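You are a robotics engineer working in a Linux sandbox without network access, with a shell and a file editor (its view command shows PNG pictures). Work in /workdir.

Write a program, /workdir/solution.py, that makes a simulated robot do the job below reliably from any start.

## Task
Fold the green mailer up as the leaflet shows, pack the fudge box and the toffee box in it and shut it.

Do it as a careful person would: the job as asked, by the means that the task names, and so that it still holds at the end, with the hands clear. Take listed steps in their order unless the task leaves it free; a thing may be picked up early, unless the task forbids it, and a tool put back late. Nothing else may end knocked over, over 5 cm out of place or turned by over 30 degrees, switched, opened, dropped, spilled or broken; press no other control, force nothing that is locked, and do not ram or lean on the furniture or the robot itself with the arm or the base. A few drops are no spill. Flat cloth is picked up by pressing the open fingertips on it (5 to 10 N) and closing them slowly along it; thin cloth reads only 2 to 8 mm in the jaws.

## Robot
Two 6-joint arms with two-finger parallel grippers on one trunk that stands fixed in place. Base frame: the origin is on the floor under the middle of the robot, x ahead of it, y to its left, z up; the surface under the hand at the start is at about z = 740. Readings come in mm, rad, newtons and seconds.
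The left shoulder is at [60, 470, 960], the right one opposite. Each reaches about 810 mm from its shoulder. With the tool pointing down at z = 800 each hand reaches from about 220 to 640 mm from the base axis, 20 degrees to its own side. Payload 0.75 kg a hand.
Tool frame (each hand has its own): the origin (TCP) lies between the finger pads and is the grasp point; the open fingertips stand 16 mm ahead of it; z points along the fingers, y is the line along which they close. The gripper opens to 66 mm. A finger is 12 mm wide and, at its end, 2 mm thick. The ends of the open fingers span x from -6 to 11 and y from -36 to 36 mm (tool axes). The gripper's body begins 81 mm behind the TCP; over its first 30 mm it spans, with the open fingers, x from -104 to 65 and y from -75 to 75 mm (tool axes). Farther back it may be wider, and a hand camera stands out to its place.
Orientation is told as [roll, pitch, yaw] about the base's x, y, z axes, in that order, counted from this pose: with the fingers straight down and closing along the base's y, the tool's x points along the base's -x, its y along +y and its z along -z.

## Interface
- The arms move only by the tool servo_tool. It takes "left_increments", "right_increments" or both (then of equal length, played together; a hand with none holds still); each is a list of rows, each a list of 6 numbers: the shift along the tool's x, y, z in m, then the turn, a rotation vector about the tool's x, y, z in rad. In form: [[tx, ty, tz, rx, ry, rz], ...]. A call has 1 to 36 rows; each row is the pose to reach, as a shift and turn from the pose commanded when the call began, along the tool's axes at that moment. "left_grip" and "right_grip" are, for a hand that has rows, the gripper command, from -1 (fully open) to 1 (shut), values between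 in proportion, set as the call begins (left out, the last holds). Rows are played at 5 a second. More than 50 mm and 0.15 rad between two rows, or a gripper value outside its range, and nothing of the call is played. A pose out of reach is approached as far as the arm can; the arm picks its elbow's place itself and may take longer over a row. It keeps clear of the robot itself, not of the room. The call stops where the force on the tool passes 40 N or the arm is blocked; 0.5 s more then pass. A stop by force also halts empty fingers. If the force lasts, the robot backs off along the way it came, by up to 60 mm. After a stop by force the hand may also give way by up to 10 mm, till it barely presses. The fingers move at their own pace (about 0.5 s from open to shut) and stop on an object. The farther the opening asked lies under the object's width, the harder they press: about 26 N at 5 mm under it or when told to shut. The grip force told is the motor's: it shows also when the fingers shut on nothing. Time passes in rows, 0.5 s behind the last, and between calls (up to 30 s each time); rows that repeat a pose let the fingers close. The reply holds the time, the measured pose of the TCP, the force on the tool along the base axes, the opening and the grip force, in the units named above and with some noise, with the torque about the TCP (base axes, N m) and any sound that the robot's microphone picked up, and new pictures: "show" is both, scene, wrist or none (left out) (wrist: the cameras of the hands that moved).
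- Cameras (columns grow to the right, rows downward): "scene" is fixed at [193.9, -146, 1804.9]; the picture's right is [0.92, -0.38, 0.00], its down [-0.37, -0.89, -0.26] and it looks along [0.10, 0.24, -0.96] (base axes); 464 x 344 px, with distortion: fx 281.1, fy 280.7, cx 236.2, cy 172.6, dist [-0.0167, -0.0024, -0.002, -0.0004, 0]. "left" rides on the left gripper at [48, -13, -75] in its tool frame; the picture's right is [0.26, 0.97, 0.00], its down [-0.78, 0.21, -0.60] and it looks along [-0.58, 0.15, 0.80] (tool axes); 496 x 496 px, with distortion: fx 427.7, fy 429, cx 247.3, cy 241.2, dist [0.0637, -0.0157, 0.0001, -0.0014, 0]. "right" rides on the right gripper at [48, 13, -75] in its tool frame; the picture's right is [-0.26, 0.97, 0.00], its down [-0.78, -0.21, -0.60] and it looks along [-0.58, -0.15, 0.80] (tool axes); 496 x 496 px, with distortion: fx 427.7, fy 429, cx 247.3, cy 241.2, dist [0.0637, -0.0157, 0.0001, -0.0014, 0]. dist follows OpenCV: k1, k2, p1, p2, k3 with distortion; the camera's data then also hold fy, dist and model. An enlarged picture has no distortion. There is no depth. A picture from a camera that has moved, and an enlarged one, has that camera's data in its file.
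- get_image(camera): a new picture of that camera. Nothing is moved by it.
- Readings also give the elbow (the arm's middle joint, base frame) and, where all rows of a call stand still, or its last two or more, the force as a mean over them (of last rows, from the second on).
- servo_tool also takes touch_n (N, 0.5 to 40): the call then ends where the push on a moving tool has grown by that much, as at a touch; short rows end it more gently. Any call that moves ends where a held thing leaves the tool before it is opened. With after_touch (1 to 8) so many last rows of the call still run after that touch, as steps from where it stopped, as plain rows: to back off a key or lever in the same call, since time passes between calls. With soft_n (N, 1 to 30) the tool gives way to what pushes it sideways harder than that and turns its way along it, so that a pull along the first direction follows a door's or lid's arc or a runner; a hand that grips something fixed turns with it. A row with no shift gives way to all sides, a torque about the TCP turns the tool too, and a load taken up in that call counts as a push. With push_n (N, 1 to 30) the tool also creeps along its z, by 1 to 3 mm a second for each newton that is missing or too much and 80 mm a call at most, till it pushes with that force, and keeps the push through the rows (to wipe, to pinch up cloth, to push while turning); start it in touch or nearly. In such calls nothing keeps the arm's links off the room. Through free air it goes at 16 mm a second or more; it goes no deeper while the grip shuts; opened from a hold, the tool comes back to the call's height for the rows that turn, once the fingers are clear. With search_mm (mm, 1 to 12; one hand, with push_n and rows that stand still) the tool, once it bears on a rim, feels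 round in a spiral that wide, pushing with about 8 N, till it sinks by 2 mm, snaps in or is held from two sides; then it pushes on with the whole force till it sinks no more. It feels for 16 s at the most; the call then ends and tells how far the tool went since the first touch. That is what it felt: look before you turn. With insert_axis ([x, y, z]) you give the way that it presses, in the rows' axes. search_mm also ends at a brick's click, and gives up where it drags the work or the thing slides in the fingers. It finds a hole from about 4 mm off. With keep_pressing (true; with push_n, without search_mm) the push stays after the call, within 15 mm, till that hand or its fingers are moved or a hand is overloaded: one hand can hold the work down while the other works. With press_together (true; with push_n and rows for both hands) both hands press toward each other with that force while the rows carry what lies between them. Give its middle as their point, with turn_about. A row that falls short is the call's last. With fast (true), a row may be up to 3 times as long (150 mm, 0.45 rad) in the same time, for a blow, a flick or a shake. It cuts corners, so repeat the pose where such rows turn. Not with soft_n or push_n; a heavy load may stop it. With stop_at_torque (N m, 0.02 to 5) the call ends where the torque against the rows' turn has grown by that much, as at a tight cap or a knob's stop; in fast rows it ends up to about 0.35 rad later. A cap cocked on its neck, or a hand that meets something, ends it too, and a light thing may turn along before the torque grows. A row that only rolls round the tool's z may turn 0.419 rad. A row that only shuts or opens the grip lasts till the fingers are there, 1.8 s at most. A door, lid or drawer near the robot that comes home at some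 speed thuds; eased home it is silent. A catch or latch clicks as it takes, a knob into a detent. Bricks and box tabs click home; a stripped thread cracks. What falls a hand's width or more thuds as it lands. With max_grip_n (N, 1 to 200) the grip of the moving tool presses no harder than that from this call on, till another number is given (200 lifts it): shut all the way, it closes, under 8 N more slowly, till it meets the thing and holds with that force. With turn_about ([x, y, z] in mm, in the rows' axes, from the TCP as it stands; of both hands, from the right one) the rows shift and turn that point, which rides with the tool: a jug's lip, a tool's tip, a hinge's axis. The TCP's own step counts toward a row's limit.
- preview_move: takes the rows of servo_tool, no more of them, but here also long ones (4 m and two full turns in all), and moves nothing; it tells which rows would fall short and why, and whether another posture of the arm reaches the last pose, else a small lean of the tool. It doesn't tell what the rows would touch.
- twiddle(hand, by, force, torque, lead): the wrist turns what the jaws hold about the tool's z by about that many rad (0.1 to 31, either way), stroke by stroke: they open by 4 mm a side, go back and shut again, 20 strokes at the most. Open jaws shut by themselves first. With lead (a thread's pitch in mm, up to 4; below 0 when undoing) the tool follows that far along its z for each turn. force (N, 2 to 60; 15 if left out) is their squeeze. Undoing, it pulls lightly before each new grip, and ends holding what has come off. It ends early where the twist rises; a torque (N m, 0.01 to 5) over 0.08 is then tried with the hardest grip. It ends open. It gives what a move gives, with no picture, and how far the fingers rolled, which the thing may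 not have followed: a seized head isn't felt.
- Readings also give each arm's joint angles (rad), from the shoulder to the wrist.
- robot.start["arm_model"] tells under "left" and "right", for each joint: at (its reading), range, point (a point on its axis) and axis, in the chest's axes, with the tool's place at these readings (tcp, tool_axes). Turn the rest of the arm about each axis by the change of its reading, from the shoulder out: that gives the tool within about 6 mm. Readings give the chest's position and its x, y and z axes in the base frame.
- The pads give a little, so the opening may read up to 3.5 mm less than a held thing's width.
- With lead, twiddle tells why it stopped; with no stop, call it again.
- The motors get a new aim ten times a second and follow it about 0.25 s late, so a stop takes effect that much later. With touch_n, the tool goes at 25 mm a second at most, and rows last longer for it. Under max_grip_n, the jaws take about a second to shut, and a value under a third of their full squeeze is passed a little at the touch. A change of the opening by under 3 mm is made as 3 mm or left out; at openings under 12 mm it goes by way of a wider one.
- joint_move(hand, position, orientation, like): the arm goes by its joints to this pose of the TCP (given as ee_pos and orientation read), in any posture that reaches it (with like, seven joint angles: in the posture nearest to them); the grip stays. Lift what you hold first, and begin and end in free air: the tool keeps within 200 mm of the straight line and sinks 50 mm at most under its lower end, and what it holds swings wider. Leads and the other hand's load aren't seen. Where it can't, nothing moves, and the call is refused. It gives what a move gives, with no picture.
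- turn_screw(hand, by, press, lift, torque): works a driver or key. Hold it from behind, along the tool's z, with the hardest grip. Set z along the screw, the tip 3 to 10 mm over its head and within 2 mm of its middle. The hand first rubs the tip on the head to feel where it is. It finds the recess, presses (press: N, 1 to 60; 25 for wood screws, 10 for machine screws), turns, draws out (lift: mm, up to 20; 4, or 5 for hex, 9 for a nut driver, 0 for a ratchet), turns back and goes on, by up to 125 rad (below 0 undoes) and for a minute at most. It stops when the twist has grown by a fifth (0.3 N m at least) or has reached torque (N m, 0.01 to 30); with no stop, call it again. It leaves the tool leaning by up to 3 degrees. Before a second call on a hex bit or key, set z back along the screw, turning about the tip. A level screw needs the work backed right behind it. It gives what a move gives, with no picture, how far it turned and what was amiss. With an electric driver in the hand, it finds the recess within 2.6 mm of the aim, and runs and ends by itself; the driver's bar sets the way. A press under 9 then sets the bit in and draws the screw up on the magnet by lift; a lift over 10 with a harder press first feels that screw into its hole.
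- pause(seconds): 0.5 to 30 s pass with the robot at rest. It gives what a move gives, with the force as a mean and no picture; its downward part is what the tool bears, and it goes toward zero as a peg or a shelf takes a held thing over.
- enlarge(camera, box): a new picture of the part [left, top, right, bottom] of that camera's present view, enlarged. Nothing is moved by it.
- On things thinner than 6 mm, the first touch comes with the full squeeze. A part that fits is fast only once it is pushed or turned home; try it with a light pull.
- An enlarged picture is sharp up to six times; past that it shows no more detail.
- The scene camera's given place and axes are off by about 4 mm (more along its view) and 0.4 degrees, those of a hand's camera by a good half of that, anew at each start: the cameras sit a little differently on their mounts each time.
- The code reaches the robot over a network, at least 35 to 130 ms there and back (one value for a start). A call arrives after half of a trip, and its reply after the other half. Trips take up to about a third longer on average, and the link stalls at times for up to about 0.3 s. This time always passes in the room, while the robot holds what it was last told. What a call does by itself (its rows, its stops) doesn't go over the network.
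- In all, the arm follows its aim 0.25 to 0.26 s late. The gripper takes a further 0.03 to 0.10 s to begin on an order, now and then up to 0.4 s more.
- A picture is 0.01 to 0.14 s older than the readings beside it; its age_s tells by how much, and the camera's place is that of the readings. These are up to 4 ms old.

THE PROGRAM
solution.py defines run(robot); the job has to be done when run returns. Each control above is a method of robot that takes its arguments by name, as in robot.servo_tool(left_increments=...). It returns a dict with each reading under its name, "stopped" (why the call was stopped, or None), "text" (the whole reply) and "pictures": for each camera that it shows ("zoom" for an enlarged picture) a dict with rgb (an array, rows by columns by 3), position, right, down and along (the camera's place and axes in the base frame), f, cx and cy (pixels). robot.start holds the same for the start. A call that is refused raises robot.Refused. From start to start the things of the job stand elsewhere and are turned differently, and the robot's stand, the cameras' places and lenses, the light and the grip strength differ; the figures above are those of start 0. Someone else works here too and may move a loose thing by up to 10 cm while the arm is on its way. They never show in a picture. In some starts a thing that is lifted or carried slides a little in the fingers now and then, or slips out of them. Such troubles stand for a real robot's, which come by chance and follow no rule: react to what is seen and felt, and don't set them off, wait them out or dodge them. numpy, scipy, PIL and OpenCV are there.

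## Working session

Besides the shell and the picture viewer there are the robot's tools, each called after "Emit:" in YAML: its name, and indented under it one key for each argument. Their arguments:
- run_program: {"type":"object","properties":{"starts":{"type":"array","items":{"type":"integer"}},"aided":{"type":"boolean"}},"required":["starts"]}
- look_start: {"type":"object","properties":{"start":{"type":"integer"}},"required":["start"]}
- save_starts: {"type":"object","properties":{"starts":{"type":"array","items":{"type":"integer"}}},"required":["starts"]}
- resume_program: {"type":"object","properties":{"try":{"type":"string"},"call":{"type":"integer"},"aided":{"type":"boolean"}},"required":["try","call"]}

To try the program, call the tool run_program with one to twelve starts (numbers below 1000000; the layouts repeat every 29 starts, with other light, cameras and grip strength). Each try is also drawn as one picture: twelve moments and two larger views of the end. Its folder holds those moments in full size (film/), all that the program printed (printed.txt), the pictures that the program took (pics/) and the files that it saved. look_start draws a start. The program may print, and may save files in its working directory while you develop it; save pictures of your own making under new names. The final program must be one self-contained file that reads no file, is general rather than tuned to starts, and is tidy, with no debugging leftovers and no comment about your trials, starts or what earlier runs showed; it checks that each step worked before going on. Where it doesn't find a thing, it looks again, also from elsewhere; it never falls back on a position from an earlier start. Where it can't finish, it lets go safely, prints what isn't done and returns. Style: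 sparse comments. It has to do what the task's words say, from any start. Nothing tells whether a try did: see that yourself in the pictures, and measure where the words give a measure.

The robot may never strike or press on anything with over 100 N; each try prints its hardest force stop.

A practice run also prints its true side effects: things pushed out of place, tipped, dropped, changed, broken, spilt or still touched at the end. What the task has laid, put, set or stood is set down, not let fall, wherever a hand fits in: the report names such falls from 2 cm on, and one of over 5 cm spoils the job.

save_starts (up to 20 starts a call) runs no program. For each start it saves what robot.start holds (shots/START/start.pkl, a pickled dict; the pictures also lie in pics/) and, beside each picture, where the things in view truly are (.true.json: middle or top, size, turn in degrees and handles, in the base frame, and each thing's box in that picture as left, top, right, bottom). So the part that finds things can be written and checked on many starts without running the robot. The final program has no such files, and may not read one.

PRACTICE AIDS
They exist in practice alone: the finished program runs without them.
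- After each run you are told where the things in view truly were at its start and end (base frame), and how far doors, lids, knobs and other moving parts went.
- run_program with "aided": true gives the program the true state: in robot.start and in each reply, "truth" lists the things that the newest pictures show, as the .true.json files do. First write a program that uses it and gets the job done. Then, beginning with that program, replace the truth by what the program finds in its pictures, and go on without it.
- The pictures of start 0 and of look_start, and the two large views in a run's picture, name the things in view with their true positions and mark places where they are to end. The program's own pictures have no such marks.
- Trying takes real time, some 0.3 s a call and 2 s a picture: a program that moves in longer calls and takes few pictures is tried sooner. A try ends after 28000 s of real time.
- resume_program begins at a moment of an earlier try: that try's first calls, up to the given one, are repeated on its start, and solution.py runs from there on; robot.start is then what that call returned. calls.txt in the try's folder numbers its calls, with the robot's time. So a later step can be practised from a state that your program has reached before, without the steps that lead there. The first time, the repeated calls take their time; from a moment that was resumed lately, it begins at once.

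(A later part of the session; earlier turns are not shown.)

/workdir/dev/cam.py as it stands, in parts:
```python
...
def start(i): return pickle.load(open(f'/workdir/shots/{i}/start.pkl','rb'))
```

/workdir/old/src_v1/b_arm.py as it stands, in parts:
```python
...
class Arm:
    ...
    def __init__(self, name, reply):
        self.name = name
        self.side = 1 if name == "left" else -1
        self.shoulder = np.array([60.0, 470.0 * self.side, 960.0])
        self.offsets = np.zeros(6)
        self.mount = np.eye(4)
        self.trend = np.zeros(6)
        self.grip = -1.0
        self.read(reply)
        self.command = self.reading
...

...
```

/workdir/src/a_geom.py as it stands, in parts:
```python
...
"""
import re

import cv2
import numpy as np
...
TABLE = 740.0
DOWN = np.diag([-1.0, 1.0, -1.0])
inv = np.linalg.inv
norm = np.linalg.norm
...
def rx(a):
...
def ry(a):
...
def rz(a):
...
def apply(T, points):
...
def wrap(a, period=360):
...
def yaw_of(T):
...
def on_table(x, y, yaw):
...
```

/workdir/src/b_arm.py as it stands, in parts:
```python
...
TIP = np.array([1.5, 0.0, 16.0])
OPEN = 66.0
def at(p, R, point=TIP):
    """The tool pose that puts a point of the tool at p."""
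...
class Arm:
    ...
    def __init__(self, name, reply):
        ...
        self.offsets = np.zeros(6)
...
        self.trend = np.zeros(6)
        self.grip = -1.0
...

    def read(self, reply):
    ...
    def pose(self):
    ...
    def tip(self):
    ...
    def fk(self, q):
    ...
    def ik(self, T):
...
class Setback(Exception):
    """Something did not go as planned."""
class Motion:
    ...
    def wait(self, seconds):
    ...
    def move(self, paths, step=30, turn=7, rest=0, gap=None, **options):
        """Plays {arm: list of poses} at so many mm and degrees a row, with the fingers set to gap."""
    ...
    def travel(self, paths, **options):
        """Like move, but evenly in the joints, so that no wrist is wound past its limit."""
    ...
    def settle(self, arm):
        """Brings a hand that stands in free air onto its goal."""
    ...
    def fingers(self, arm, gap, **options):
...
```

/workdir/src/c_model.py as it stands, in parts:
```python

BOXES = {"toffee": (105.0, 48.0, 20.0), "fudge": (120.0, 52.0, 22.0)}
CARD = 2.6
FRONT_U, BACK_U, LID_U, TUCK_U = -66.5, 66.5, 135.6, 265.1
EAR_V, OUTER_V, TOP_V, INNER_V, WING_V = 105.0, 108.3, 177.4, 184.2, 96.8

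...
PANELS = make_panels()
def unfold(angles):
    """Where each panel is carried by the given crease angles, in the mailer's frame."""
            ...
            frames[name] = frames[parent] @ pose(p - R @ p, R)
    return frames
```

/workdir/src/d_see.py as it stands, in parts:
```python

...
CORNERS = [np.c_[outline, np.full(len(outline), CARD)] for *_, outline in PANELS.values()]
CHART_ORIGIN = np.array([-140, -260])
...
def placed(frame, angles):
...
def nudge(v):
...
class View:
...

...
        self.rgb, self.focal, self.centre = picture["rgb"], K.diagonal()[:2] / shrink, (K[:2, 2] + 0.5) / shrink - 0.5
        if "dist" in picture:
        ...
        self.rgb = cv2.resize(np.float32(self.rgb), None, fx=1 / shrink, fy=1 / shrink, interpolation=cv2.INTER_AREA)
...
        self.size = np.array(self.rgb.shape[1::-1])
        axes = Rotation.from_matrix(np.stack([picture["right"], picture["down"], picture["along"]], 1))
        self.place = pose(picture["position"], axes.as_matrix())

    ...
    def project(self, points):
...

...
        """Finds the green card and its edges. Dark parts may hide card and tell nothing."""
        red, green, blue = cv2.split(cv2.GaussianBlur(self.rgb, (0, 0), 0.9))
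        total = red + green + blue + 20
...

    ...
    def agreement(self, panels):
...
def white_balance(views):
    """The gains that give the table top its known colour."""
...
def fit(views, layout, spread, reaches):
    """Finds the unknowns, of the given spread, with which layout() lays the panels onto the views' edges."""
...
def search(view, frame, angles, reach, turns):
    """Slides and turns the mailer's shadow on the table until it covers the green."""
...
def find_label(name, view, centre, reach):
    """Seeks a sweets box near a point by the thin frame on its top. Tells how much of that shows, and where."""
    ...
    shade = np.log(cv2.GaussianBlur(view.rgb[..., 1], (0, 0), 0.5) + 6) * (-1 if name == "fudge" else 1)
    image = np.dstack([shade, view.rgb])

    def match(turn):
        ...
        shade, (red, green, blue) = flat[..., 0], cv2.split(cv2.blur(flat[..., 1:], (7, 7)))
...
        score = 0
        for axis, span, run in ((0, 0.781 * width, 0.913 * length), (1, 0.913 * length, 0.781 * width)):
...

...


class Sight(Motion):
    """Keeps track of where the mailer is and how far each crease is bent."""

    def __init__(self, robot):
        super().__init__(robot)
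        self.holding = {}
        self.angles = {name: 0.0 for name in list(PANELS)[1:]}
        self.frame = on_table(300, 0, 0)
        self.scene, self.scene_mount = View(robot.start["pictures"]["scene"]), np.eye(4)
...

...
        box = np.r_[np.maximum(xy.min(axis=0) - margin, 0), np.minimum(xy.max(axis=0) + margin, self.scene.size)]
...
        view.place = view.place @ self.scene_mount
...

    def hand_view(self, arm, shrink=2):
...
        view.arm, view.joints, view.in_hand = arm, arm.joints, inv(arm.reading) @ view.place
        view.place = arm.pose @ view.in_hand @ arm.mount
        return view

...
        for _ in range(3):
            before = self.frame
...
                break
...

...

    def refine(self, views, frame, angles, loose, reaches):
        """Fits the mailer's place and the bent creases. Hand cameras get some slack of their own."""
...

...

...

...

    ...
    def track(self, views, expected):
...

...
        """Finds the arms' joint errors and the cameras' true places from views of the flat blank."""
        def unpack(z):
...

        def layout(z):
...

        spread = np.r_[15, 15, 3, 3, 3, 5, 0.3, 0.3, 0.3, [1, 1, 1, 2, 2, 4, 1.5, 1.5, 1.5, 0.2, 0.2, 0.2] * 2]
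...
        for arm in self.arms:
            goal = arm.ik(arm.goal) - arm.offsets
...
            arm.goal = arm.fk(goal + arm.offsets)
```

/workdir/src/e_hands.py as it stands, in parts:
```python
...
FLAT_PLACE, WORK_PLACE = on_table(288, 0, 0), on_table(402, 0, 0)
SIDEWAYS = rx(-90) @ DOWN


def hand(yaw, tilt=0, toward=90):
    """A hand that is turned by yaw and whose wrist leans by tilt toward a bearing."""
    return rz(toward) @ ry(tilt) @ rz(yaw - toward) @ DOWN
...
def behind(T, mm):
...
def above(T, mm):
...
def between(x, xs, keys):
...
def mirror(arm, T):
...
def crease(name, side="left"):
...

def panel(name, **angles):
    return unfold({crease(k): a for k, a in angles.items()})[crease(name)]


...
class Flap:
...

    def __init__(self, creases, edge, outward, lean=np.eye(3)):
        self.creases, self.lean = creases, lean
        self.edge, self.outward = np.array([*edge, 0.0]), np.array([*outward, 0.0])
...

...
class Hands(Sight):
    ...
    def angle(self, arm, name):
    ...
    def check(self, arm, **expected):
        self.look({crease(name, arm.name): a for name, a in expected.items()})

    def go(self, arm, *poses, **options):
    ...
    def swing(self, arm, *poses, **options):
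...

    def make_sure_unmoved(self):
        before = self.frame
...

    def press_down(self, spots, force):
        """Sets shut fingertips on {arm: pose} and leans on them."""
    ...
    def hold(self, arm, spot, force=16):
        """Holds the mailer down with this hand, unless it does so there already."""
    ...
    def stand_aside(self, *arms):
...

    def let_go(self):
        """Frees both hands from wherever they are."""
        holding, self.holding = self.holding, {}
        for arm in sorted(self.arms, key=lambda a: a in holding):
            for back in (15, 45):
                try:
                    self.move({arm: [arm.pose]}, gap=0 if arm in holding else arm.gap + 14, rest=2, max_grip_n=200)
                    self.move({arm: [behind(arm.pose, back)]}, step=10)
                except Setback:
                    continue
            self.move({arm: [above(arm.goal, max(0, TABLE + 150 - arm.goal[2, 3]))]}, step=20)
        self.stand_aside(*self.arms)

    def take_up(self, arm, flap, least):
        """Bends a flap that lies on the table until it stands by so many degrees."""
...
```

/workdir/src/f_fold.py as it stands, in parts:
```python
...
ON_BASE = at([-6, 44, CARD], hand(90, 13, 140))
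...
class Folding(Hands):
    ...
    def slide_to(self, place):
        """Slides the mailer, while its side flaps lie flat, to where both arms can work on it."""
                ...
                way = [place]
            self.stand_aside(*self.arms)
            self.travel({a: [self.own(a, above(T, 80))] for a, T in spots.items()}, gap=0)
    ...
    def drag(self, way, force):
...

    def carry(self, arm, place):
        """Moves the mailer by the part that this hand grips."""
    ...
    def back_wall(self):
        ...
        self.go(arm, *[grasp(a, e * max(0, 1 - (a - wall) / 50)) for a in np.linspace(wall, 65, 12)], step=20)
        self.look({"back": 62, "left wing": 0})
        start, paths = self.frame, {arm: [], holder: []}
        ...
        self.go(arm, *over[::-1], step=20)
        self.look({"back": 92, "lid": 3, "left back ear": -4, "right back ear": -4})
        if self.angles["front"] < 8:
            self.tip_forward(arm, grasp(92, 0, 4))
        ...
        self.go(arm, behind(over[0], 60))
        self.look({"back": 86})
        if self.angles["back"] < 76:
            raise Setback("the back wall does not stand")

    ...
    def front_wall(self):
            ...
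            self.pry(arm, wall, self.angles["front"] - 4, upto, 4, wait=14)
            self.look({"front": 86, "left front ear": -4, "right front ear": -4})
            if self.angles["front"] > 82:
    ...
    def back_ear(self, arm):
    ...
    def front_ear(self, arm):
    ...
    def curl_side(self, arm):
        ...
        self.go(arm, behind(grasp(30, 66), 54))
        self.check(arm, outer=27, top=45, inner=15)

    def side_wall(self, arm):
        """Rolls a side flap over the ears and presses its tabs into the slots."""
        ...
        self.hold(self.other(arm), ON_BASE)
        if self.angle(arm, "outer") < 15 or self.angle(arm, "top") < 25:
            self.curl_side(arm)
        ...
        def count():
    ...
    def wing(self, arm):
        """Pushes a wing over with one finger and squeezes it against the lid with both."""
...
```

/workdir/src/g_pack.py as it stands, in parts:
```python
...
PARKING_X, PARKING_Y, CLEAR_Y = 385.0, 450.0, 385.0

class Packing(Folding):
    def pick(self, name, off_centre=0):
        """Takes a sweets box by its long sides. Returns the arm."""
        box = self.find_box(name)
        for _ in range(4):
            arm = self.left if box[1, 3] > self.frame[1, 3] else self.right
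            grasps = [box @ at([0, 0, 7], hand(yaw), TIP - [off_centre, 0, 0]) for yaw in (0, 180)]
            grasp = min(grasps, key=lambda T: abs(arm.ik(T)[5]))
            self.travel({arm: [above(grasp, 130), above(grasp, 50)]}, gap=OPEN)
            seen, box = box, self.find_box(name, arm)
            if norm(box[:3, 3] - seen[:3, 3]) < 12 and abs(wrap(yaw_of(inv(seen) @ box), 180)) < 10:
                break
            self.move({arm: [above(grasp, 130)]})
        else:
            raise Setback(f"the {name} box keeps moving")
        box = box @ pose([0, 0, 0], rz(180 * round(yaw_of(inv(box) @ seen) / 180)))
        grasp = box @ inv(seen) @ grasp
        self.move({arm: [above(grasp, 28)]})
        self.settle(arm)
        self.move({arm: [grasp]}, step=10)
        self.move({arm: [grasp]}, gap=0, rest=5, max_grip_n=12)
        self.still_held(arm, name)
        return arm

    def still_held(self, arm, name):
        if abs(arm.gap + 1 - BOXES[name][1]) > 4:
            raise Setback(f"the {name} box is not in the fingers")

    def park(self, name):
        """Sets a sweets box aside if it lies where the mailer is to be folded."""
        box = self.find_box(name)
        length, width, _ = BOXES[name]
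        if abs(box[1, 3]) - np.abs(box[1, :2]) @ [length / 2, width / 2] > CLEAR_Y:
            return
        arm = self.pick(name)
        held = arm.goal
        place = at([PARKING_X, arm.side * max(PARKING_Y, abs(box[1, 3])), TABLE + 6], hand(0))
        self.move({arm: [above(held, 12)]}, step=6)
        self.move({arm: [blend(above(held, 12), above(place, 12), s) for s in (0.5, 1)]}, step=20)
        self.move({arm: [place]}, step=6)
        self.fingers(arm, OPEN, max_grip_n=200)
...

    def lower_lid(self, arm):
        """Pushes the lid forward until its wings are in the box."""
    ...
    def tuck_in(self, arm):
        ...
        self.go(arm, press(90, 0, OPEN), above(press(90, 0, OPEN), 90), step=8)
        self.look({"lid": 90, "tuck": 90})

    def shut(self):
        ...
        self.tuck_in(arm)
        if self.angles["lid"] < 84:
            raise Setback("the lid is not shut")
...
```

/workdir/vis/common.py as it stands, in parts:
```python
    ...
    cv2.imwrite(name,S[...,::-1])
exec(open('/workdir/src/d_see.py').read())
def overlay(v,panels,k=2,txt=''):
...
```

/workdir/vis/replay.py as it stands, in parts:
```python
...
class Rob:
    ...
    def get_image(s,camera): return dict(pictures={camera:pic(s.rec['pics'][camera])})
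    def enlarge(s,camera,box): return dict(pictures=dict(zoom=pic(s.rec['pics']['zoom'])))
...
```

View /workdir/pics/z.png

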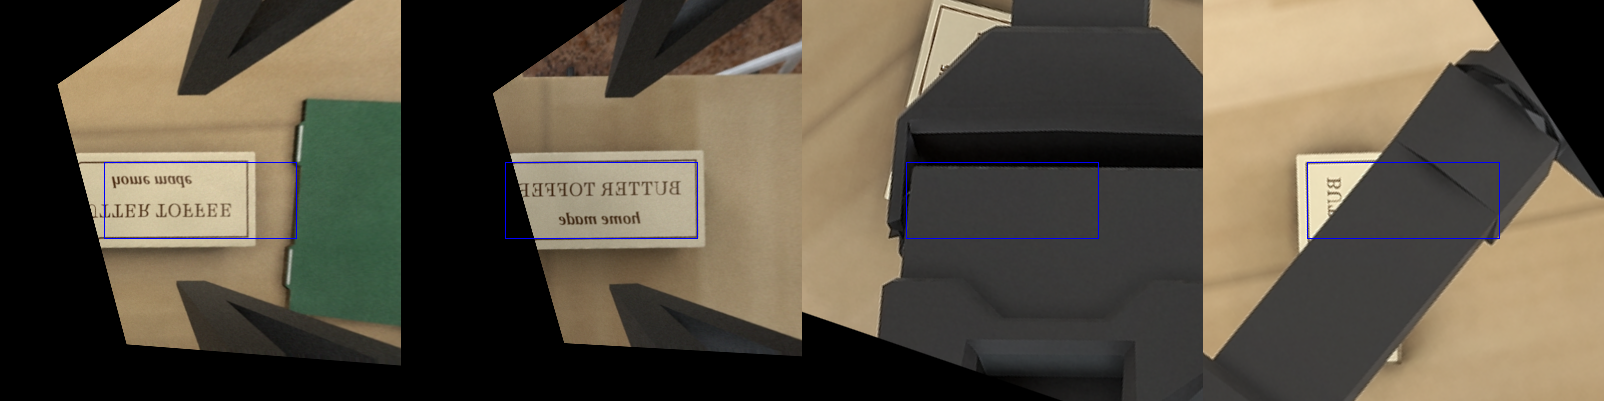

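```bash
cd /workdir; cat exp/sub.py; cat exp/smoke.py exp/dry.py; python3 - <<'E'
s=open('src/d_see.py').read()
def sub(a,b,n=1):
    global s
    assert s.count(a)>=1,a
    s=s.replace(a,b)
sub('''SLOTS = [np.array([(21.4, 99.4), (48.4, 99.4), (48.4, 103.6), (21.4, 103.6)]) * (a, b) for a in (1, -1) for b in (1, -1)]
''','''SLOT = np.array([(21.4, 99.4), (48.4, 99.4), (48.4, 103.6), (21.4, 103.6)])
SLOTS = [SLOT * (a, b) for a in (1, -1) for b in (1, -1)]
''')
sub('''    """A picture without distortion, and its camera."""

    def __init__(self, picture, shrink=1):
        K = np.array([[picture["f"], 0, picture["cx"]], [0, picture.get("fy", picture["f"]), picture["cy"]], [0, 0, 1]])
''','''    """A picture without distortion or colour cast, and its camera."""

    def __init__(self, picture, gains=1, shrink=1):
        fx, fy = picture["f"], picture.get("fy", picture["f"])
        K = np.array([[fx, 0, picture["cx"]], [0, fy, picture["cy"]], [0, 0, 1]])
''')
sub('''        self.size = np.array(self.rgb.shape[1::-1])
''','''        self.rgb *= gains
        self.size = np.array(self.rgb.shape[1::-1])
''')
sub('def mark(self, gains):','def mark(self):')
sub('cv2.GaussianBlur(self.rgb * gains, (0, 0), 0.9)','cv2.GaussianBlur(self.rgb, (0, 0), 0.9)')
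sub('np.dstack([shade, view.rgb * view.gains])','np.dstack([shade, view.rgb])')
sub('''        paper = red > 1.3 * green if name == "fudge" else (red < 1.3 * green) & (red > 0.93 * green) & (red > blue)
''','''        reddish = red > 1.3 * green
        paper = reddish if name == "fudge" else ~reddish & (red > 0.93 * green) & (red > 1.06 * blue)
''')
a,b=s.index('class Sight'),s.index('    def refine(')
s=s[:a]+'''class Sight(Motion):
    """Keeps track of where the mailer is and how far each crease is bent."""

    def __init__(self, robot):
        super().__init__(robot)
        self.holding = {}
        self.angles = {name: 0.0 for name in list(PANELS)[1:]}
        self.frame = on_table(300, 0, 0)
        self.scene, self.scene_mount = View(robot.start["pictures"]["scene"]), np.eye(4)
        self.scene_gains = white_balance([self.scene])

    def scene_view(self, angles, margin):
        corners = np.vstack(list(map(apply, placed(self.frame, angles), CORNERS)))
        xy = self.scene.project(corners)
        margin *= self.scene.focal[0] / norm(corners.mean(axis=0) - self.scene.place[:3, 3])
        box = np.r_[np.maximum(xy.min(axis=0) - margin, 0), np.minimum(xy.max(axis=0) + margin, self.scene.size)]
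        picture = self.robot.enlarge(camera="scene", box=[int(x) for x in box])["pictures"]["zoom"]
        view = View(picture, self.scene_gains)
        view.place = view.place @ self.scene_mount
        return view.mark()

    def hand_view(self, arm, shrink=2):
        view = View(self.robot.get_image(camera=arm.name)["pictures"][arm.name], arm.gains, shrink)
        view.arm, view.joints, view.in_hand = arm, arm.joints, inv(arm.reading) @ view.place
        view.place = arm.pose @ view.in_hand @ arm.mount
        return view

    def look(self, expected={}, by_hand=True):
        """Updates the mailer's place and the creases that are expected to have changed. Returns the scene view."""
        for _ in range(3):
            before = self.frame
            views = [self.scene_view({**self.angles, **expected}, 50)]
            views += [self.hand_view(arm).mark() for arm in self.arms if by_hand and arm not in self.holding]
            self.track(views, expected)
            if norm(self.frame[:3, 3] - before[:3, 3]) < 25:
                break
        return views[0]

    def find_mailer(self):
        """Seeks the mailer all over the table. Tells whether it was found."""
        whole = View(self.robot.get_image(camera="scene")["pictures"]["scene"], self.scene_gains).mark()
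        self.frame = search(whole, on_table(330, 0, 0), self.angles, 280, range(-180, 180, 4))
        view = self.look(by_hand=False)
        return view.agreement(inv(view.place) @ placed(self.frame, self.angles)) > 0.25 * len(view.edges) + 10

'''+s[b:]
a=s.index('    def adjust(')
s=s[:a]+'''    def adjust(self, scene_view, hand_views):
        """Finds the arms' joint errors and the cameras' true places from views of the flat blank."""
        def unpack(z):
            errors = {arm: (np.radians(e[:6]), nudge(e[6:])) for arm, e in zip(self.arms, z[9:].reshape(2, 12))}
            return self.frame @ pose([*z[:2], 0], rz(z[2])), nudge(z[3:9]), errors

        def layout(z):
            frame, scene_mount, errors = unpack(z)
            places = [scene_view.place @ inv(self.scene_mount) @ scene_mount]
            places += [v.arm.fk(v.joints + errors[v.arm][0]) @ v.in_hand @ errors[v.arm][1] for v in hand_views]
            return inv(np.array(places))[:, None] @ placed(frame, self.angles)

        spread = np.r_[15, 15, 3, 3, 3, 5, 0.3, 0.3, 0.3, [1, 1, 1, 2, 2, 4, 1.5, 1.5, 1.5, 0.2, 0.2, 0.2] * 2]
        z = fit([scene_view, *hand_views], layout, spread, (30, 30, 20, 12, 8, 5, 3, 3))
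        shares = [v.agreement(panels) / (len(v.edges) + 1) for v, panels in zip(hand_views, layout(z)[1:])]
        if np.median(shares) < 0.5:
            raise Setback("the hands' cameras do not agree on the blank")
        self.frame, self.scene_mount, errors = unpack(z)
        for arm in self.arms:
            goal = arm.ik(arm.goal) - arm.offsets
            arm.offsets, arm.mount = errors[arm]
            arm.goal = arm.fk(goal + arm.offsets)
'''
open('src/d_see.py','w').write(s)
s=open('src/b_arm.py').read()
sub('''        self.mount = np.eye(4)
''','''        self.mount, self.gains = np.eye(4), np.ones(3, np.float32)
''')
open('src/b_arm.py','w').write(s)
s=open('src/c_model.py').read()
sub('''    return frames




BOXES = {"toffee": (105.0, 48.0, 20.0), "fudge": (120.0, 52.0, 22.0)}
''','''    return frames
''')
s='\n\nBOXES = {"toffee": (105.0, 48.0, 20.0), "fudge": (120.0, 52.0, 22.0)}\n'+s
open('src/c_model.py','w').write(s)
E
```

```text
def sub(f,a,b):
    f='/workdir/'+f; s=open(f).read(); assert s.count(a)==1,(f,a,s.count(a)); open(f,'w').write(s.replace(a,b))
def between(f,a,b,new):
    f='/workdir/'+f; s=open(f).read(); i=s.index(a); j=s.index(b,i+1) if b else len(s); open(f,'w').write(s[:i]+new+s[j:])
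import sys,pickle,json,os
os.makedirs('/tmp/smoke',exist_ok=True); os.chdir('/tmp/smoke')
exec(compile(open('/workdir/solution.py').read(),'solution.py','exec'))
_B=BOXES; exec(open('/workdir/exp/chk.py').read()); BOXES=_B
S=sys.argv[1]; st=pickle.load(open(f'/workdir/shots/{S}/start.pkl','rb'))
TT={}
for c in('scene','left','right'): TT.update({t['name']:t for t in json.load(open(f'/workdir/shots/{S}/pics/000_{c}.true.json'))['things']})
class Fake(Dry):
    def reply(s):
        r=super().reply(); r['pictures']=dict(st['pictures'],zoom=st['pictures']['scene']); r['truth']=[dict(t) for t in TT.values()]; return r
    def servo_tool(s,**k):
        for i,a in enumerate(s.arms):
            if a.name+'_increments' in k:
                r=np.array(k[a.name+'_increments'][-1]); s.cur[i]=s.cur[i]@pose(r[:3]*1000,rot(r[3:])); s.gap[i]=48 if k.get('max_grip_n')==12 or s.gap[i]==48 and k[a.name+'_grip']==1 else max(2,33*(1-k[a.name+'_grip']))
        return s.reply()
run(Fake(st))
import sys,glob,pickle,inspect,functools,json
for f in sorted(glob.glob('/workdir/src/[abc]_*.py')): exec(open(f).read())
from scipy.spatial import cKDTree
SW=BOXES; exec(open('/workdir/exp/chk.py').read()); BOXES=SW
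hand_points=functools.lru_cache(None)(hand_points)
START=int(sys.argv[1]); lo,hi=int(sys.argv[2]),int(sys.argv[3])
TT={}
for c in('scene','left','right'): TT.update({t['name']:t for t in json.load(open(f'/workdir/shots/{START}/pics/000_{c}.true.json'))['things']})
class Sight(Motion):
    def __init__(s,r):
        super().__init__(r); s.angles={n:0. for n in PANELS if n!='base'}; m=TT['green mailer']; s.frame=on_table(*m['centre'][:2],m['yaw']+90)
        s.box={n:on_table(*TT[n+' box']['centre'][:2],TT[n+' box']['yaw']) for n in BOXES}
    def look(s,e={}): s.angles.update(e)
    def find_box(s,n,arm=None): return s.box[n]
    def calibrate(s): pass
for f in sorted(glob.glob('/workdir/src/[efg]_*.py')): exec(compile(open(f).read(),f,'exec'))
Folding.take_up=lambda s,a,f,l:s.lift_edge(a,f,0,12) if sum(s.angle(a,n) for n in f.creases)<l else 0
_ls=Folding.lock_side
def _l2(s,a): _ls(s,a); s.tabs_home[a]=2
Folding.lock_side=_l2
Arm.lead=lambda s,q:np.zeros(6); Arm.bearing=lambda s,T,F:T; Packing.still_held=lambda *a:None
_park=Packing.park
def park(s,n):
    k=R.n; _park(s,n)
    if R.n>k: s.box[n]=on_table(PARKING_X,np.sign(s.box[n][1,3])*PARKING_Y,0)
Packing.park=park
def clear2(arm,T,gap,M,ang,other):
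    out={}; Fr=unfold(ang)
    for part,P in hand_points(arm.side,round(gap)).items():
        W=apply(T,P); out[part,'table']=W[:,2].min()-TABLE
        out[part,'plate']=np.hypot(np.maximum(W[:,0]-182,0),np.maximum(W[:,2]-832,0)).min()
        low=W[W[:,2]<TABLE+30]
        if len(low) and 0<job.at<14: R.low=max(R.low,np.abs(low[:,1]).max())
        for n in PANELS:
            Q=apply(inv(M@Fr[n]),W); i=np.clip(np.round(Q[:,:2]+[400,450]).astype(int),0,899)
            out[part,n]=np.hypot(_SD[n][i[:,0],i[:,1]],np.maximum(np.abs(Q[:,2]-CARD/2)-CARD/2,0)).min()
        out[part,'hand']=other.query(W,distance_upper_bound=30)[0].min()
    return out
class Dry2(Dry):
    low=0
    def servo_tool(s,**k):
        s.n+=1; base=list(s.cur); N=len(k.get('left_increments') or k['right_increments']); s.t+=N/5+.5; worst={}; notes=set()
        st=[f for f in inspect.stack(0)]; transit=any(f.function in('travel',) for f in st); where=[f'{f.function}:{f.lineno}' for f in st if 'f_fold' in f.filename or 'g_pack' in f.filename][0]
        for j in range(N):
            old=list(s.cur)
            for i,a in enumerate(s.arms):
                if a.name+'_increments' in k:
                    r=np.array(k[a.name+'_increments'][j]); s.cur[i]=base[i]@pose(r[:3]*1000,rot(r[3:])); s.gap[i]=max(1.8,33*(1-k[a.name+'_grip']))
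            s.poses.append((list(s.cur),list(s.gap),job.frame,dict(job.angles)))
            if not lo<=job.at<=hi: continue
            for i,a in enumerate(s.arms):
                if a.name+'_increments' not in k: continue
                q=a.ik(s.cur[i]); o=s.arms[1-i]
                if norm(a.fk(q)[:3,3]-s.cur[i][:3,3])>.5 or q[2]<.4: notes.add(f'{a.name[0]} REACH')
                for jj,(l,h) in enumerate([(-3,3),(-1.8,1.22),(0,3.05),(-3,3),(.15,2.17),(-3.05,3.05)]):
                    if not l<q[jj]<h: notes.add(f'{a.name[0]} LIMIT q{jj}')
                if np.abs(q-a.ik(old[i])).max()>.45: notes.add(f'{a.name[0]} JUMP')
                tree=cKDTree(apply(s.cur[1-i],np.vstack(list(hand_points(o.side,round(s.gap[1-i])).values()))))
                for key,d in clear2(a,s.cur[i],s.gap[i],job.frame,job.angles,tree).items():
                    key=(a.name[0],)+key; worst[key]=min(worst.get(key,99),d)
        x=[f'{h}.{p}~{n.replace("left ","L").replace("right ","R")}:{d:.0f}' for (h,p,n),d in worst.items() if d<10 and(p!='finger' or n in('hand','plate') or transit and d<6)]
        if x or notes: print(where,'T' if transit else '',len(s.poses),*sorted(notes),*x[:7])
        return s.reply()
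    def pause(s,seconds): s.t+=seconds; return s.reply()
DRY=R=Dry2(pickle.load(open(f'/workdir/shots/{START}/start.pkl','rb'))); job=Packing(R)
for i,(name,step) in enumerate(job.steps()[:hi+1]):
    job.at=i
    if i>=lo: print('==',i,name,round(R.t),round(R.low))
    step()
print(R.t,R.n)
if len(sys.argv)>4: draw(eval(sys.argv[4]))
```

```bash
cd /workdir; python3 - <<'E'
exec(open('/workdir/exp/sub.py').read())
D='src/d_see.py'
sub(D,'''        self.holding = {}
''','''        self.holding, self.calibrated = {}, False
''')
sub(D,'def look(self, expected={}, by_hand=True):','def look(self, expected={}):')
sub(D,'if by_hand and arm not in self.holding','if self.calibrated and arm not in self.holding')
between(D,'    def find_mailer','    def refine','''    def find_mailer(self):
        """Seeks the flat blank all over the table."""
        whole = View(self.robot.get_image(camera="scene")["pictures"]["scene"], self.scene_gains).mark()
        self.frame = search(whole, on_table(300, 0, 0), self.angles, 280, range(-180, 180, 4))
        view = self.look()
        if view.agreement(inv(view.place) @ placed(self.frame, self.angles)) < 0.25 * len(view.edges) + 10:
            raise Setback("the mailer is not in sight")

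''')
sub(D,'''        self.frame, self.scene_mount, errors = unpack(z)
''','''        self.frame, self.scene_mount, errors = unpack(z)
        self.calibrated = True
''')
H='src/e_hands.py'
sub(H,'''    def __init__(self, robot):
        super().__init__(robot)
        self.holding = {}

''','')
sub(H,'''SIDEWAYS = rx(-90) @ DOWN
''','''SIDEWAYS = rx(-90) @ DOWN
VIEWPOINTS = [pose(p, R @ DOWN) for p, R in (
    ([0, 150, 110], rz(0)), ([90, 200, 90], rz(50)), ([20, 170, 100], rx(-40)), ([120, 140, 120], rz(-60) @ rx(-10)),
    ([-20, 190, 100], rz(15) @ rx(-35) @ ry(20)), ([160, 130, 130], ry(-15)))]
''')
sub(H,'''def panel(name, **angles):''','''def creases(side="left", **angles):
    return {crease(name, side): a for name, a in angles.items()}


def panel(name, **angles):''')
sub(H,'unfold({crease(k): a for k, a in angles.items()})[crease(name)]','unfold(creases(**angles))[crease(name)]')
sub(H,'self.look({crease(name, arm.name): a for name, a in expected.items()})','self.look(creases(arm.name, **expected))')
sub(H,'''    def __init__(self, creases, edge, outward, lean=np.eye(3)):
        self.creases, self.lean = creases, lean''','''    def __init__(self, names, edge, outward, lean=np.eye(3)):
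        self.creases, self.lean = names, lean''')
between(H,'    def make_sure_unmoved','    def press_down','''    def make_sure_unmoved(self, mm=12):
        before = self.frame
        scene_view = self.look()
        if norm(self.frame[:3, 3] - before[:3, 3]) > mm or abs(yaw_of(inv(before) @ self.frame)) > mm / 2:
            raise Setback("the mailer was moved")
        return scene_view

    def calibrate(self):
        """Shows the flat blank to both hands' cameras, from several sides."""
        self.calibrated = False
        self.find_mailer()
        centre, views = on_table(*np.clip(self.frame[:2, 3], [285, -50], [310, 50]), 0), []
        for T in VIEWPOINTS:
            self.move({a: [centre @ mirror(a, T)] for a in self.arms}, step=40, turn=8, rest=1, gap=OPEN)
            views += map(self.hand_view, self.arms)
        for arm, own in zip(self.arms, (views[::2], views[1::2])):
            correction = white_balance(own)
            arm.gains = arm.gains * correction
            for view in own:
                view.rgb *= correction
                view.mark()
        self.adjust(self.make_sure_unmoved(5), views)

''')
F='src/f_fold.py'
sub(F,'self.look({"back": 62, "left wing": 0})','self.check(arm, back=62, lid=0, wing=0)')
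sub(F,'''        self.look({"back": 92, "lid": 3, "left back ear": -4, "right back ear": -4})
''','''        self.look({"back": 92, "lid": 3, "left wing": 0, "left back ear": -12, "right back ear": -12})
''')
sub(F,'''        self.look({"back": 86})
        if self.angles["back"] < 76:
            raise Setback("the back wall does not stand")''','''        self.check(arm, back=86, lid=0, wing=5, front=self.angles["front"])
        if self.angles["back"] < 76:
            raise Setback("the back wall does not stand")''')
sub(F,'"left front ear": -4, "right front ear": -4','"left front ear": -8, "right front ear": -8')
sub(F,'''        self.check(arm, outer=27, top=45, inner=15)
''','''        self.check(arm, outer=28, top=44, inner=6)
        if not self.is_curled(arm):
            raise Setback("a side flap is not curled")

    def is_curled(self, arm):
        return self.angle(arm, "outer") > 15 and self.angle(arm, "top") + self.angle(arm, "inner") > 33
''')
sub(F,'if self.angle(arm, "outer") < 15 or self.angle(arm, "top") < 25:','if not self.is_curled(arm):')
sub(F,'''    def carry(self, arm, place):''','''    def keep_in_place(self):
        """Slides the open mailer back if it has got too far from where both arms can work on it."""
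        if norm(self.frame[:3, 3] - WORK_PLACE[:3, 3]) > 40:
            arm = self.left if self.frame[1, 3] > 0 else self.right
            self.stand_aside(*self.arms)
            self.hold(arm, ON_BASE, 12)
            self.drag([on_table(*WORK_PLACE[:2, 3], yaw_of(self.frame))], 12)
            self.stand_aside(arm)
            self.look()

    def carry(self, arm, place):''')
G='src/g_pack.py'
between(G,'class Packing','    def lower_lid','''class Packing(Folding):
    def __init__(self, robot):
        super().__init__(robot)
        self.boxes = {}

    def spot_box(self, name, arm, centre, reach, least):
        score, box = find_label(name, self.hand_view(arm, 1), centre, reach)
        self.boxes.pop(name, None)
        if score > least:
            self.boxes[name] = box
        return score > least

    def find_box(self, name):
        """Where a sweets box was last seen. If it is lost, both hands' cameras seek it from above."""
        if name in self.boxes:
            return self.boxes[name]
        for x, y in ((320, 390), (280, 260), (250, 480), (400, 480), (330, 140)):
            self.travel({a: [mirror(a, at([x, y, TABLE + 260], hand(0, 25, 0)))] for a in self.arms}, gap=OPEN)
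            if any(self.spot_box(name, a, [x + 50, a.side * (y + 30), TABLE], 220, 0.55) for a in self.arms):
                return self.boxes[name]
        raise Setback(f"the {name} box is not in sight")

    def is_packed(self, name):
        return np.all(np.abs(apply(inv(self.frame), self.find_box(name)[:3, 3])[:2]) < [55, 85])

    def pick(self, name, off_centre=0):
        """Takes a sweets box by its long sides. Returns the arm."""
        def grasp():
            grasps = [self.boxes[name] @ at([0, 0, 7], hand(yaw), TIP - [off_centre, 0, 0]) for yaw in (0, 180)]
            return min(grasps, key=lambda T: abs(arm.ik(T)[5] - roll))

        def still_there(reach, least, mm):
            before = self.boxes[name]
            if not self.spot_box(name, arm, before[:3, 3], reach, least):
                return False
            change = inv(before) @ self.boxes[name]
            return norm(change[:3, 3]) < mm and abs(wrap(yaw_of(change), 180)) < mm

        for _ in range(5):
            arm, roll = self.left if self.find_box(name)[1, 3] > self.frame[1, 3] else self.right, 0
            self.travel({arm: [grasp() @ pose([35, 0, -up]) for up in (130, 60)]}, gap=OPEN)
            roll = arm.joints[5]
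            if still_there(110, 0.55, 15):
                self.move({arm: [above(grasp(), 28)]})
                self.settle(arm)
                target = grasp()
                if still_there(8, 0.45, 5):
                    self.move({arm: [target]}, step=10)
                    self.move({arm: [target]}, gap=0, rest=5, max_grip_n=12)
                    del self.boxes[name]
                    self.still_held(arm, name)
                    return arm
                self.boxes.pop(name, None)
            self.move({arm: [above(arm.goal, 100)]})
        raise Setback(f"the {name} box keeps moving")

    def holds(self, arm, name):
        return arm.grip > 0.9 and abs(arm.gap + 1 - BOXES[name][1]) < 4

    def still_held(self, arm, name):
        if not self.holds(arm, name):
            raise Setback(f"the {name} box is not in the fingers")

    def set_aside(self, arm, name):
        y = arm.side * max(PARKING_Y, abs(arm.tip[1]))
        held, place = arm.goal, at([PARKING_X, y, TABLE + 6], hand(0))
        lift = 12 if abs(apply(inv(self.frame), arm.tip)[1]) > 180 or self.angles["back"] < 10 else 100
        self.move({arm: [above(held, max(0, TABLE + 6 + lift - arm.tip[2]))]}, step=6)
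        self.travel({arm: [above(place, lift), above(place, 12)]})
        self.move({arm: [place]}, step=6)
        self.still_held(arm, name)
        self.fingers(arm, OPEN, max_grip_n=200)
        self.move({arm: [above(place, 120)]})
        self.boxes[name] = on_table(PARKING_X, y, 0)

    def clear_table(self):
        """Sets the sweets boxes aside if they lie where the mailer is to be folded."""
        for name, (length, width, _) in BOXES.items():
            box = self.find_box(name)
            if abs(box[1, 3]) - np.abs(box[1, :2]) @ [length / 2, width / 2] < CLEAR_Y:
                self.set_aside(self.pick(name), name)

    def pack(self, name, set_down, off_centre=0):
        if self.is_packed(name):
            return
        self.stand_aside(*self.arms)
        arm = self.pick(name, off_centre)
        try:
            self.move({arm: [above(arm.goal, 15)]}, step=8)
            self.swing(arm, at([-30, 230, 25], hand(-90)))
            self.look()
            self.go(arm, at([-40, 210, 100], hand(-90)))
            self.still_held(arm, name)
            set_down(arm, name)
        except Setback:
            if self.holds(arm, name):
                self.set_aside(arm, name)
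            raise
        self.look()
        if not self.spot_box(name, arm, self.frame[:3, 3] + [0, 0, CARD], 80, 0.45):
            self.go(arm, at([-45, 75, 130], hand(-90)))
            self.spot_box(name, arm, self.frame[:3, 3] + [0, 0, CARD], 80, 0.45)
        self.stand_aside(arm)
        if not self.is_packed(name):
            raise Setback(f"the {name} box is not in the mailer")

    def set_at_back(self, arm, name):
        """Leans the first box, so that the hand stays clear of the lid, and sets it by the back wall."""
        def edge(u, z):
            return at([u, 32, z], hand(-90, 18, 180), TIP + [0, -BOXES[name][1] / 2, 7])

        self.go(arm, edge(-40, 95), edge(-20, 85), edge(0, 50), edge(10, 22), step=20)
        self.go(arm, edge(12, 1.5), step=6, rest=1)
        self.go(arm, edge(10, 2.5), gap=BOXES[name][1] + 9, rest=2, max_grip_n=200)
        self.go(arm, edge(0, 30), step=10)
        self.go(arm, edge(-20, 90), edge(-45, 110))

    def set_at_front(self, arm, name):
        def middle(u, z):
            return at([u, 33, z], hand(-90, 3, 0))

        self.go(arm, middle(-40, 100), middle(-30, 90), middle(-24, 45), step=20)
        self.go(arm, middle(-21, 28), middle(-16, 9), step=5, rest=1)
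        self.go(arm, middle(-14, 9), gap=BOXES[name][1] + 7, rest=2, max_grip_n=200)
        self.go(arm, middle(-16, 36), step=10)
        self.go(arm, middle(-40, 115))

''')
sub(G,'''        self.look({"lid": 90, "tuck": 90})
''','')
between(G,'''        if self.angles["lid"] < 84:''',None,'''        self.angles.update(lid=90, tuck=90)
        self.stand_aside(*self.arms)
        self.wait(3)
        self.angles.update(lid=45, tuck=80)
        self.look({"lid": 90, "tuck": 90})
        if self.angles["lid"] < 76:
            raise Setback("the lid is not shut")
''')
sub(G,'''        self.angles.update(lid=90, tuck=90)
        self.stand_aside''','''        self.stand_aside''')
sub(G,'''        self.angles.update(lid=45, tuck=80)
''','')
open('src/h_run.py','w').write('''

class Job(Packing):
    def lay_out(self):
        self.stand_aside(*self.arms)
        self.look()
        self.slide_to(FLAT_PLACE)
        self.calibrate()

    def steps(self):
        """Each step, and a guess at how its creases stand if it breaks off."""
        left, right = self.arms
        side = {"outer": 48, "top": 55, "inner": 55}
        return [
            ("finding the mailer", self.calibrate, {}),
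            ("clearing the table", self.clear_table, {}),
            ("laying out the blank", self.lay_out, {}),
            ("the back wall", self.back_wall, creases(back=40, lid=0, wing=15, front=5)),
            ("the front wall", self.front_wall, creases(front=40, back=85)),
            ("the left back ear", lambda: self.back_ear(left), creases(back_ear=40, back=82)),
            ("the left front ear", lambda: self.front_ear(left), creases(front_ear=40, front=85)),
            ("the right back ear", lambda: self.back_ear(right), creases("right", back_ear=40, back=80)),
            ("the right front ear", lambda: self.front_ear(right), creases("right", front_ear=40, front=85)),
            ("setting the back wall upright", self.right_back_wall, creases("right", back=80, back_ear=85)),
            ("the right side wall", lambda: self.side_wall(right), creases("right", **side)),
            ("leaning the lid back", self.lid_back, creases(back=87, lid=-10)),
            ("the left side wall", lambda: self.side_wall(left), creases(**side)),
            ("the tuck flap", self.tuck, creases(lid=-22, tuck=40)),
            ("the left wing", lambda: self.wing(left), creases(lid=-20, wing=50)),
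            ("the right wing", lambda: self.wing(right), creases("right", lid=-20, wing=50)),
            ("packing the toffee box", lambda: self.pack("toffee", self.set_at_back), creases(lid=-20)),
            ("packing the fudge box", lambda: self.pack("fudge", self.set_at_front, 8), creases(lid=-20)),
            ("shutting the lid", self.shut, creases(lid=40, tuck=80)),
        ]

    def attempt(self, name, step, guess):
        for _ in range(4):
            try:
                if self.angles["back"] > 75 and self.angles["lid"] < 15 and "fudge" not in name and "shut" not in name:
                    self.keep_in_place()
                step()
                return True
            except (Setback, self.robot.Refused) as trouble:
                print(f"Setback in {name}: {trouble}")
                self.let_go()
                self.look(guess)
        return False


def run(robot):
    job = Job(robot)
    steps = job.steps()
    for i, step in enumerate(steps):
        if not job.attempt(*step):
            print("Not done:", ", ".join(name for name, *_ in steps[i:]))
            return
    print("The mailer is folded, packed and shut.")
''')
between(H,'    def let_go','    def take_up','''    def let_go(self):
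        """Frees both hands from wherever they are."""
        holding, self.holding = self.holding, {}
        for arm in sorted(self.arms, key=lambda a: a in holding):
            for back in (15, 45):
                with suppress(Setback):
                    self.move({arm: [arm.pose]}, gap=0 if arm in holding else arm.gap + 14, rest=2, max_grip_n=200)
                    self.move({arm: [behind(arm.pose, back)]}, step=10)
            with suppress(Setback):
                self.move({arm: [above(arm.goal, max(0, TABLE + 150 - arm.goal[2, 3]))]}, step=20)
        with suppress(Setback):
            self.stand_aside(*self.arms)

''')
sub('src/a_geom.py','import re\n','import re\nfrom contextlib import suppress\n')
E
for r in 068_start0 068_start2; do grep -v '>>' runs/$r/log.txt | grep -o '^#[0-9]* *([0-9,.-]*)' | awk '{printf "%s ", $2}' | cut -c1-1500; echo; done
```

```text
(302,195,5.8) (302,195,5.8) (302,195,5.8) (302,195,5.8) (298,19,8.4) (298,19,8.5) (299,1,2.7) (299,1,2.7) (297,1,1.6) (297,1,1.6) (296,2,1.1) (296,2,1.1) (296,2,1.0) (296,2,1.0) (295,3,-0.3) (296,3,-0.3) (293,5,1.0) (393,1,-1.0) (386,2,-4.5) (386,2,-4.3) (373,2,-3.3) (391,1,-0.5) (400,2,-1.0) (399,3,-0.5) (399,3,-0.5) (399,2,-0.5) (399,2,-0.5) (401,3,-1.1) (401,2,-1.1) (400,2,-1.0) (399,3,-1.1) (399,3,-1.3) (400,1,-1.1) (400,1,-1.0) (399,1,-1.3) (400,0,-1.5) (401,1,-1.1) (400,0,-1.3) (400,-0,-1.3) (400,-0,-1.3) (399,-1,-1.2) (398,-3,-1.5) (397,-3,-1.8) (397,-4,-1.7) (397,-4,-1.8) (397,-4,-1.8) (396,-5,-1.8) (396,-5,-1.8) (396,-5,-1.6) (396,-5,-1.6) (396,-5,-1.7) (396,-5,-1.6) (394,-4,-1.3) (394,-4,-1.1) (394,-4,-0.9) (394,-4,-1.0) (394,-4,-1.0) 

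(235,51,6.9) (235,51,6.9) (235,51,6.9) (235,51,6.9) (281,7,2.1) (281,7,2.1) (281,7,2.1) (281,7,2.1) (281,7,2.1) (281,7,2.1) (281,7,2.1) (281,7,2.1) (281,8,1.5) (281,8,1.6) (279,8,2.3) (403,-0,0.3) (392,1,-2.9) (393,2,-2.9) (382,2,-2.6) (391,7,-5.6) (396,6,-4.0) (399,2,-1.3) (399,2,-1.4) (399,2,-1.5) (399,2,-1.5) (400,1,-2.1) (400,1,-1.8) (399,1,-1.9) (398,1,-1.9) (398,1,-2.0) (397,2,-2.1) (397,2,-2.1) (397,2,-2.3) (397,3,-2.2) (397,7,-2.1) (397,6,-1.9) (396,6,-2.1) (397,5,-2.0) (396,4,-2.0) (395,3,-2.0) (395,3,-2.2) (395,3,-2.2) (395,3,-2.2) (395,3,-2.4) (395,3,-2.5) (395,3,-2.1) (394,4,-2.4) (394,4,-2.4) (395,3,-2.0) (395,3,-1.9) (393,4,-1.0) (393,4,-1.0) (393,4,-1.3) (394,4,-1.8) (394,4,-1.9) 
```

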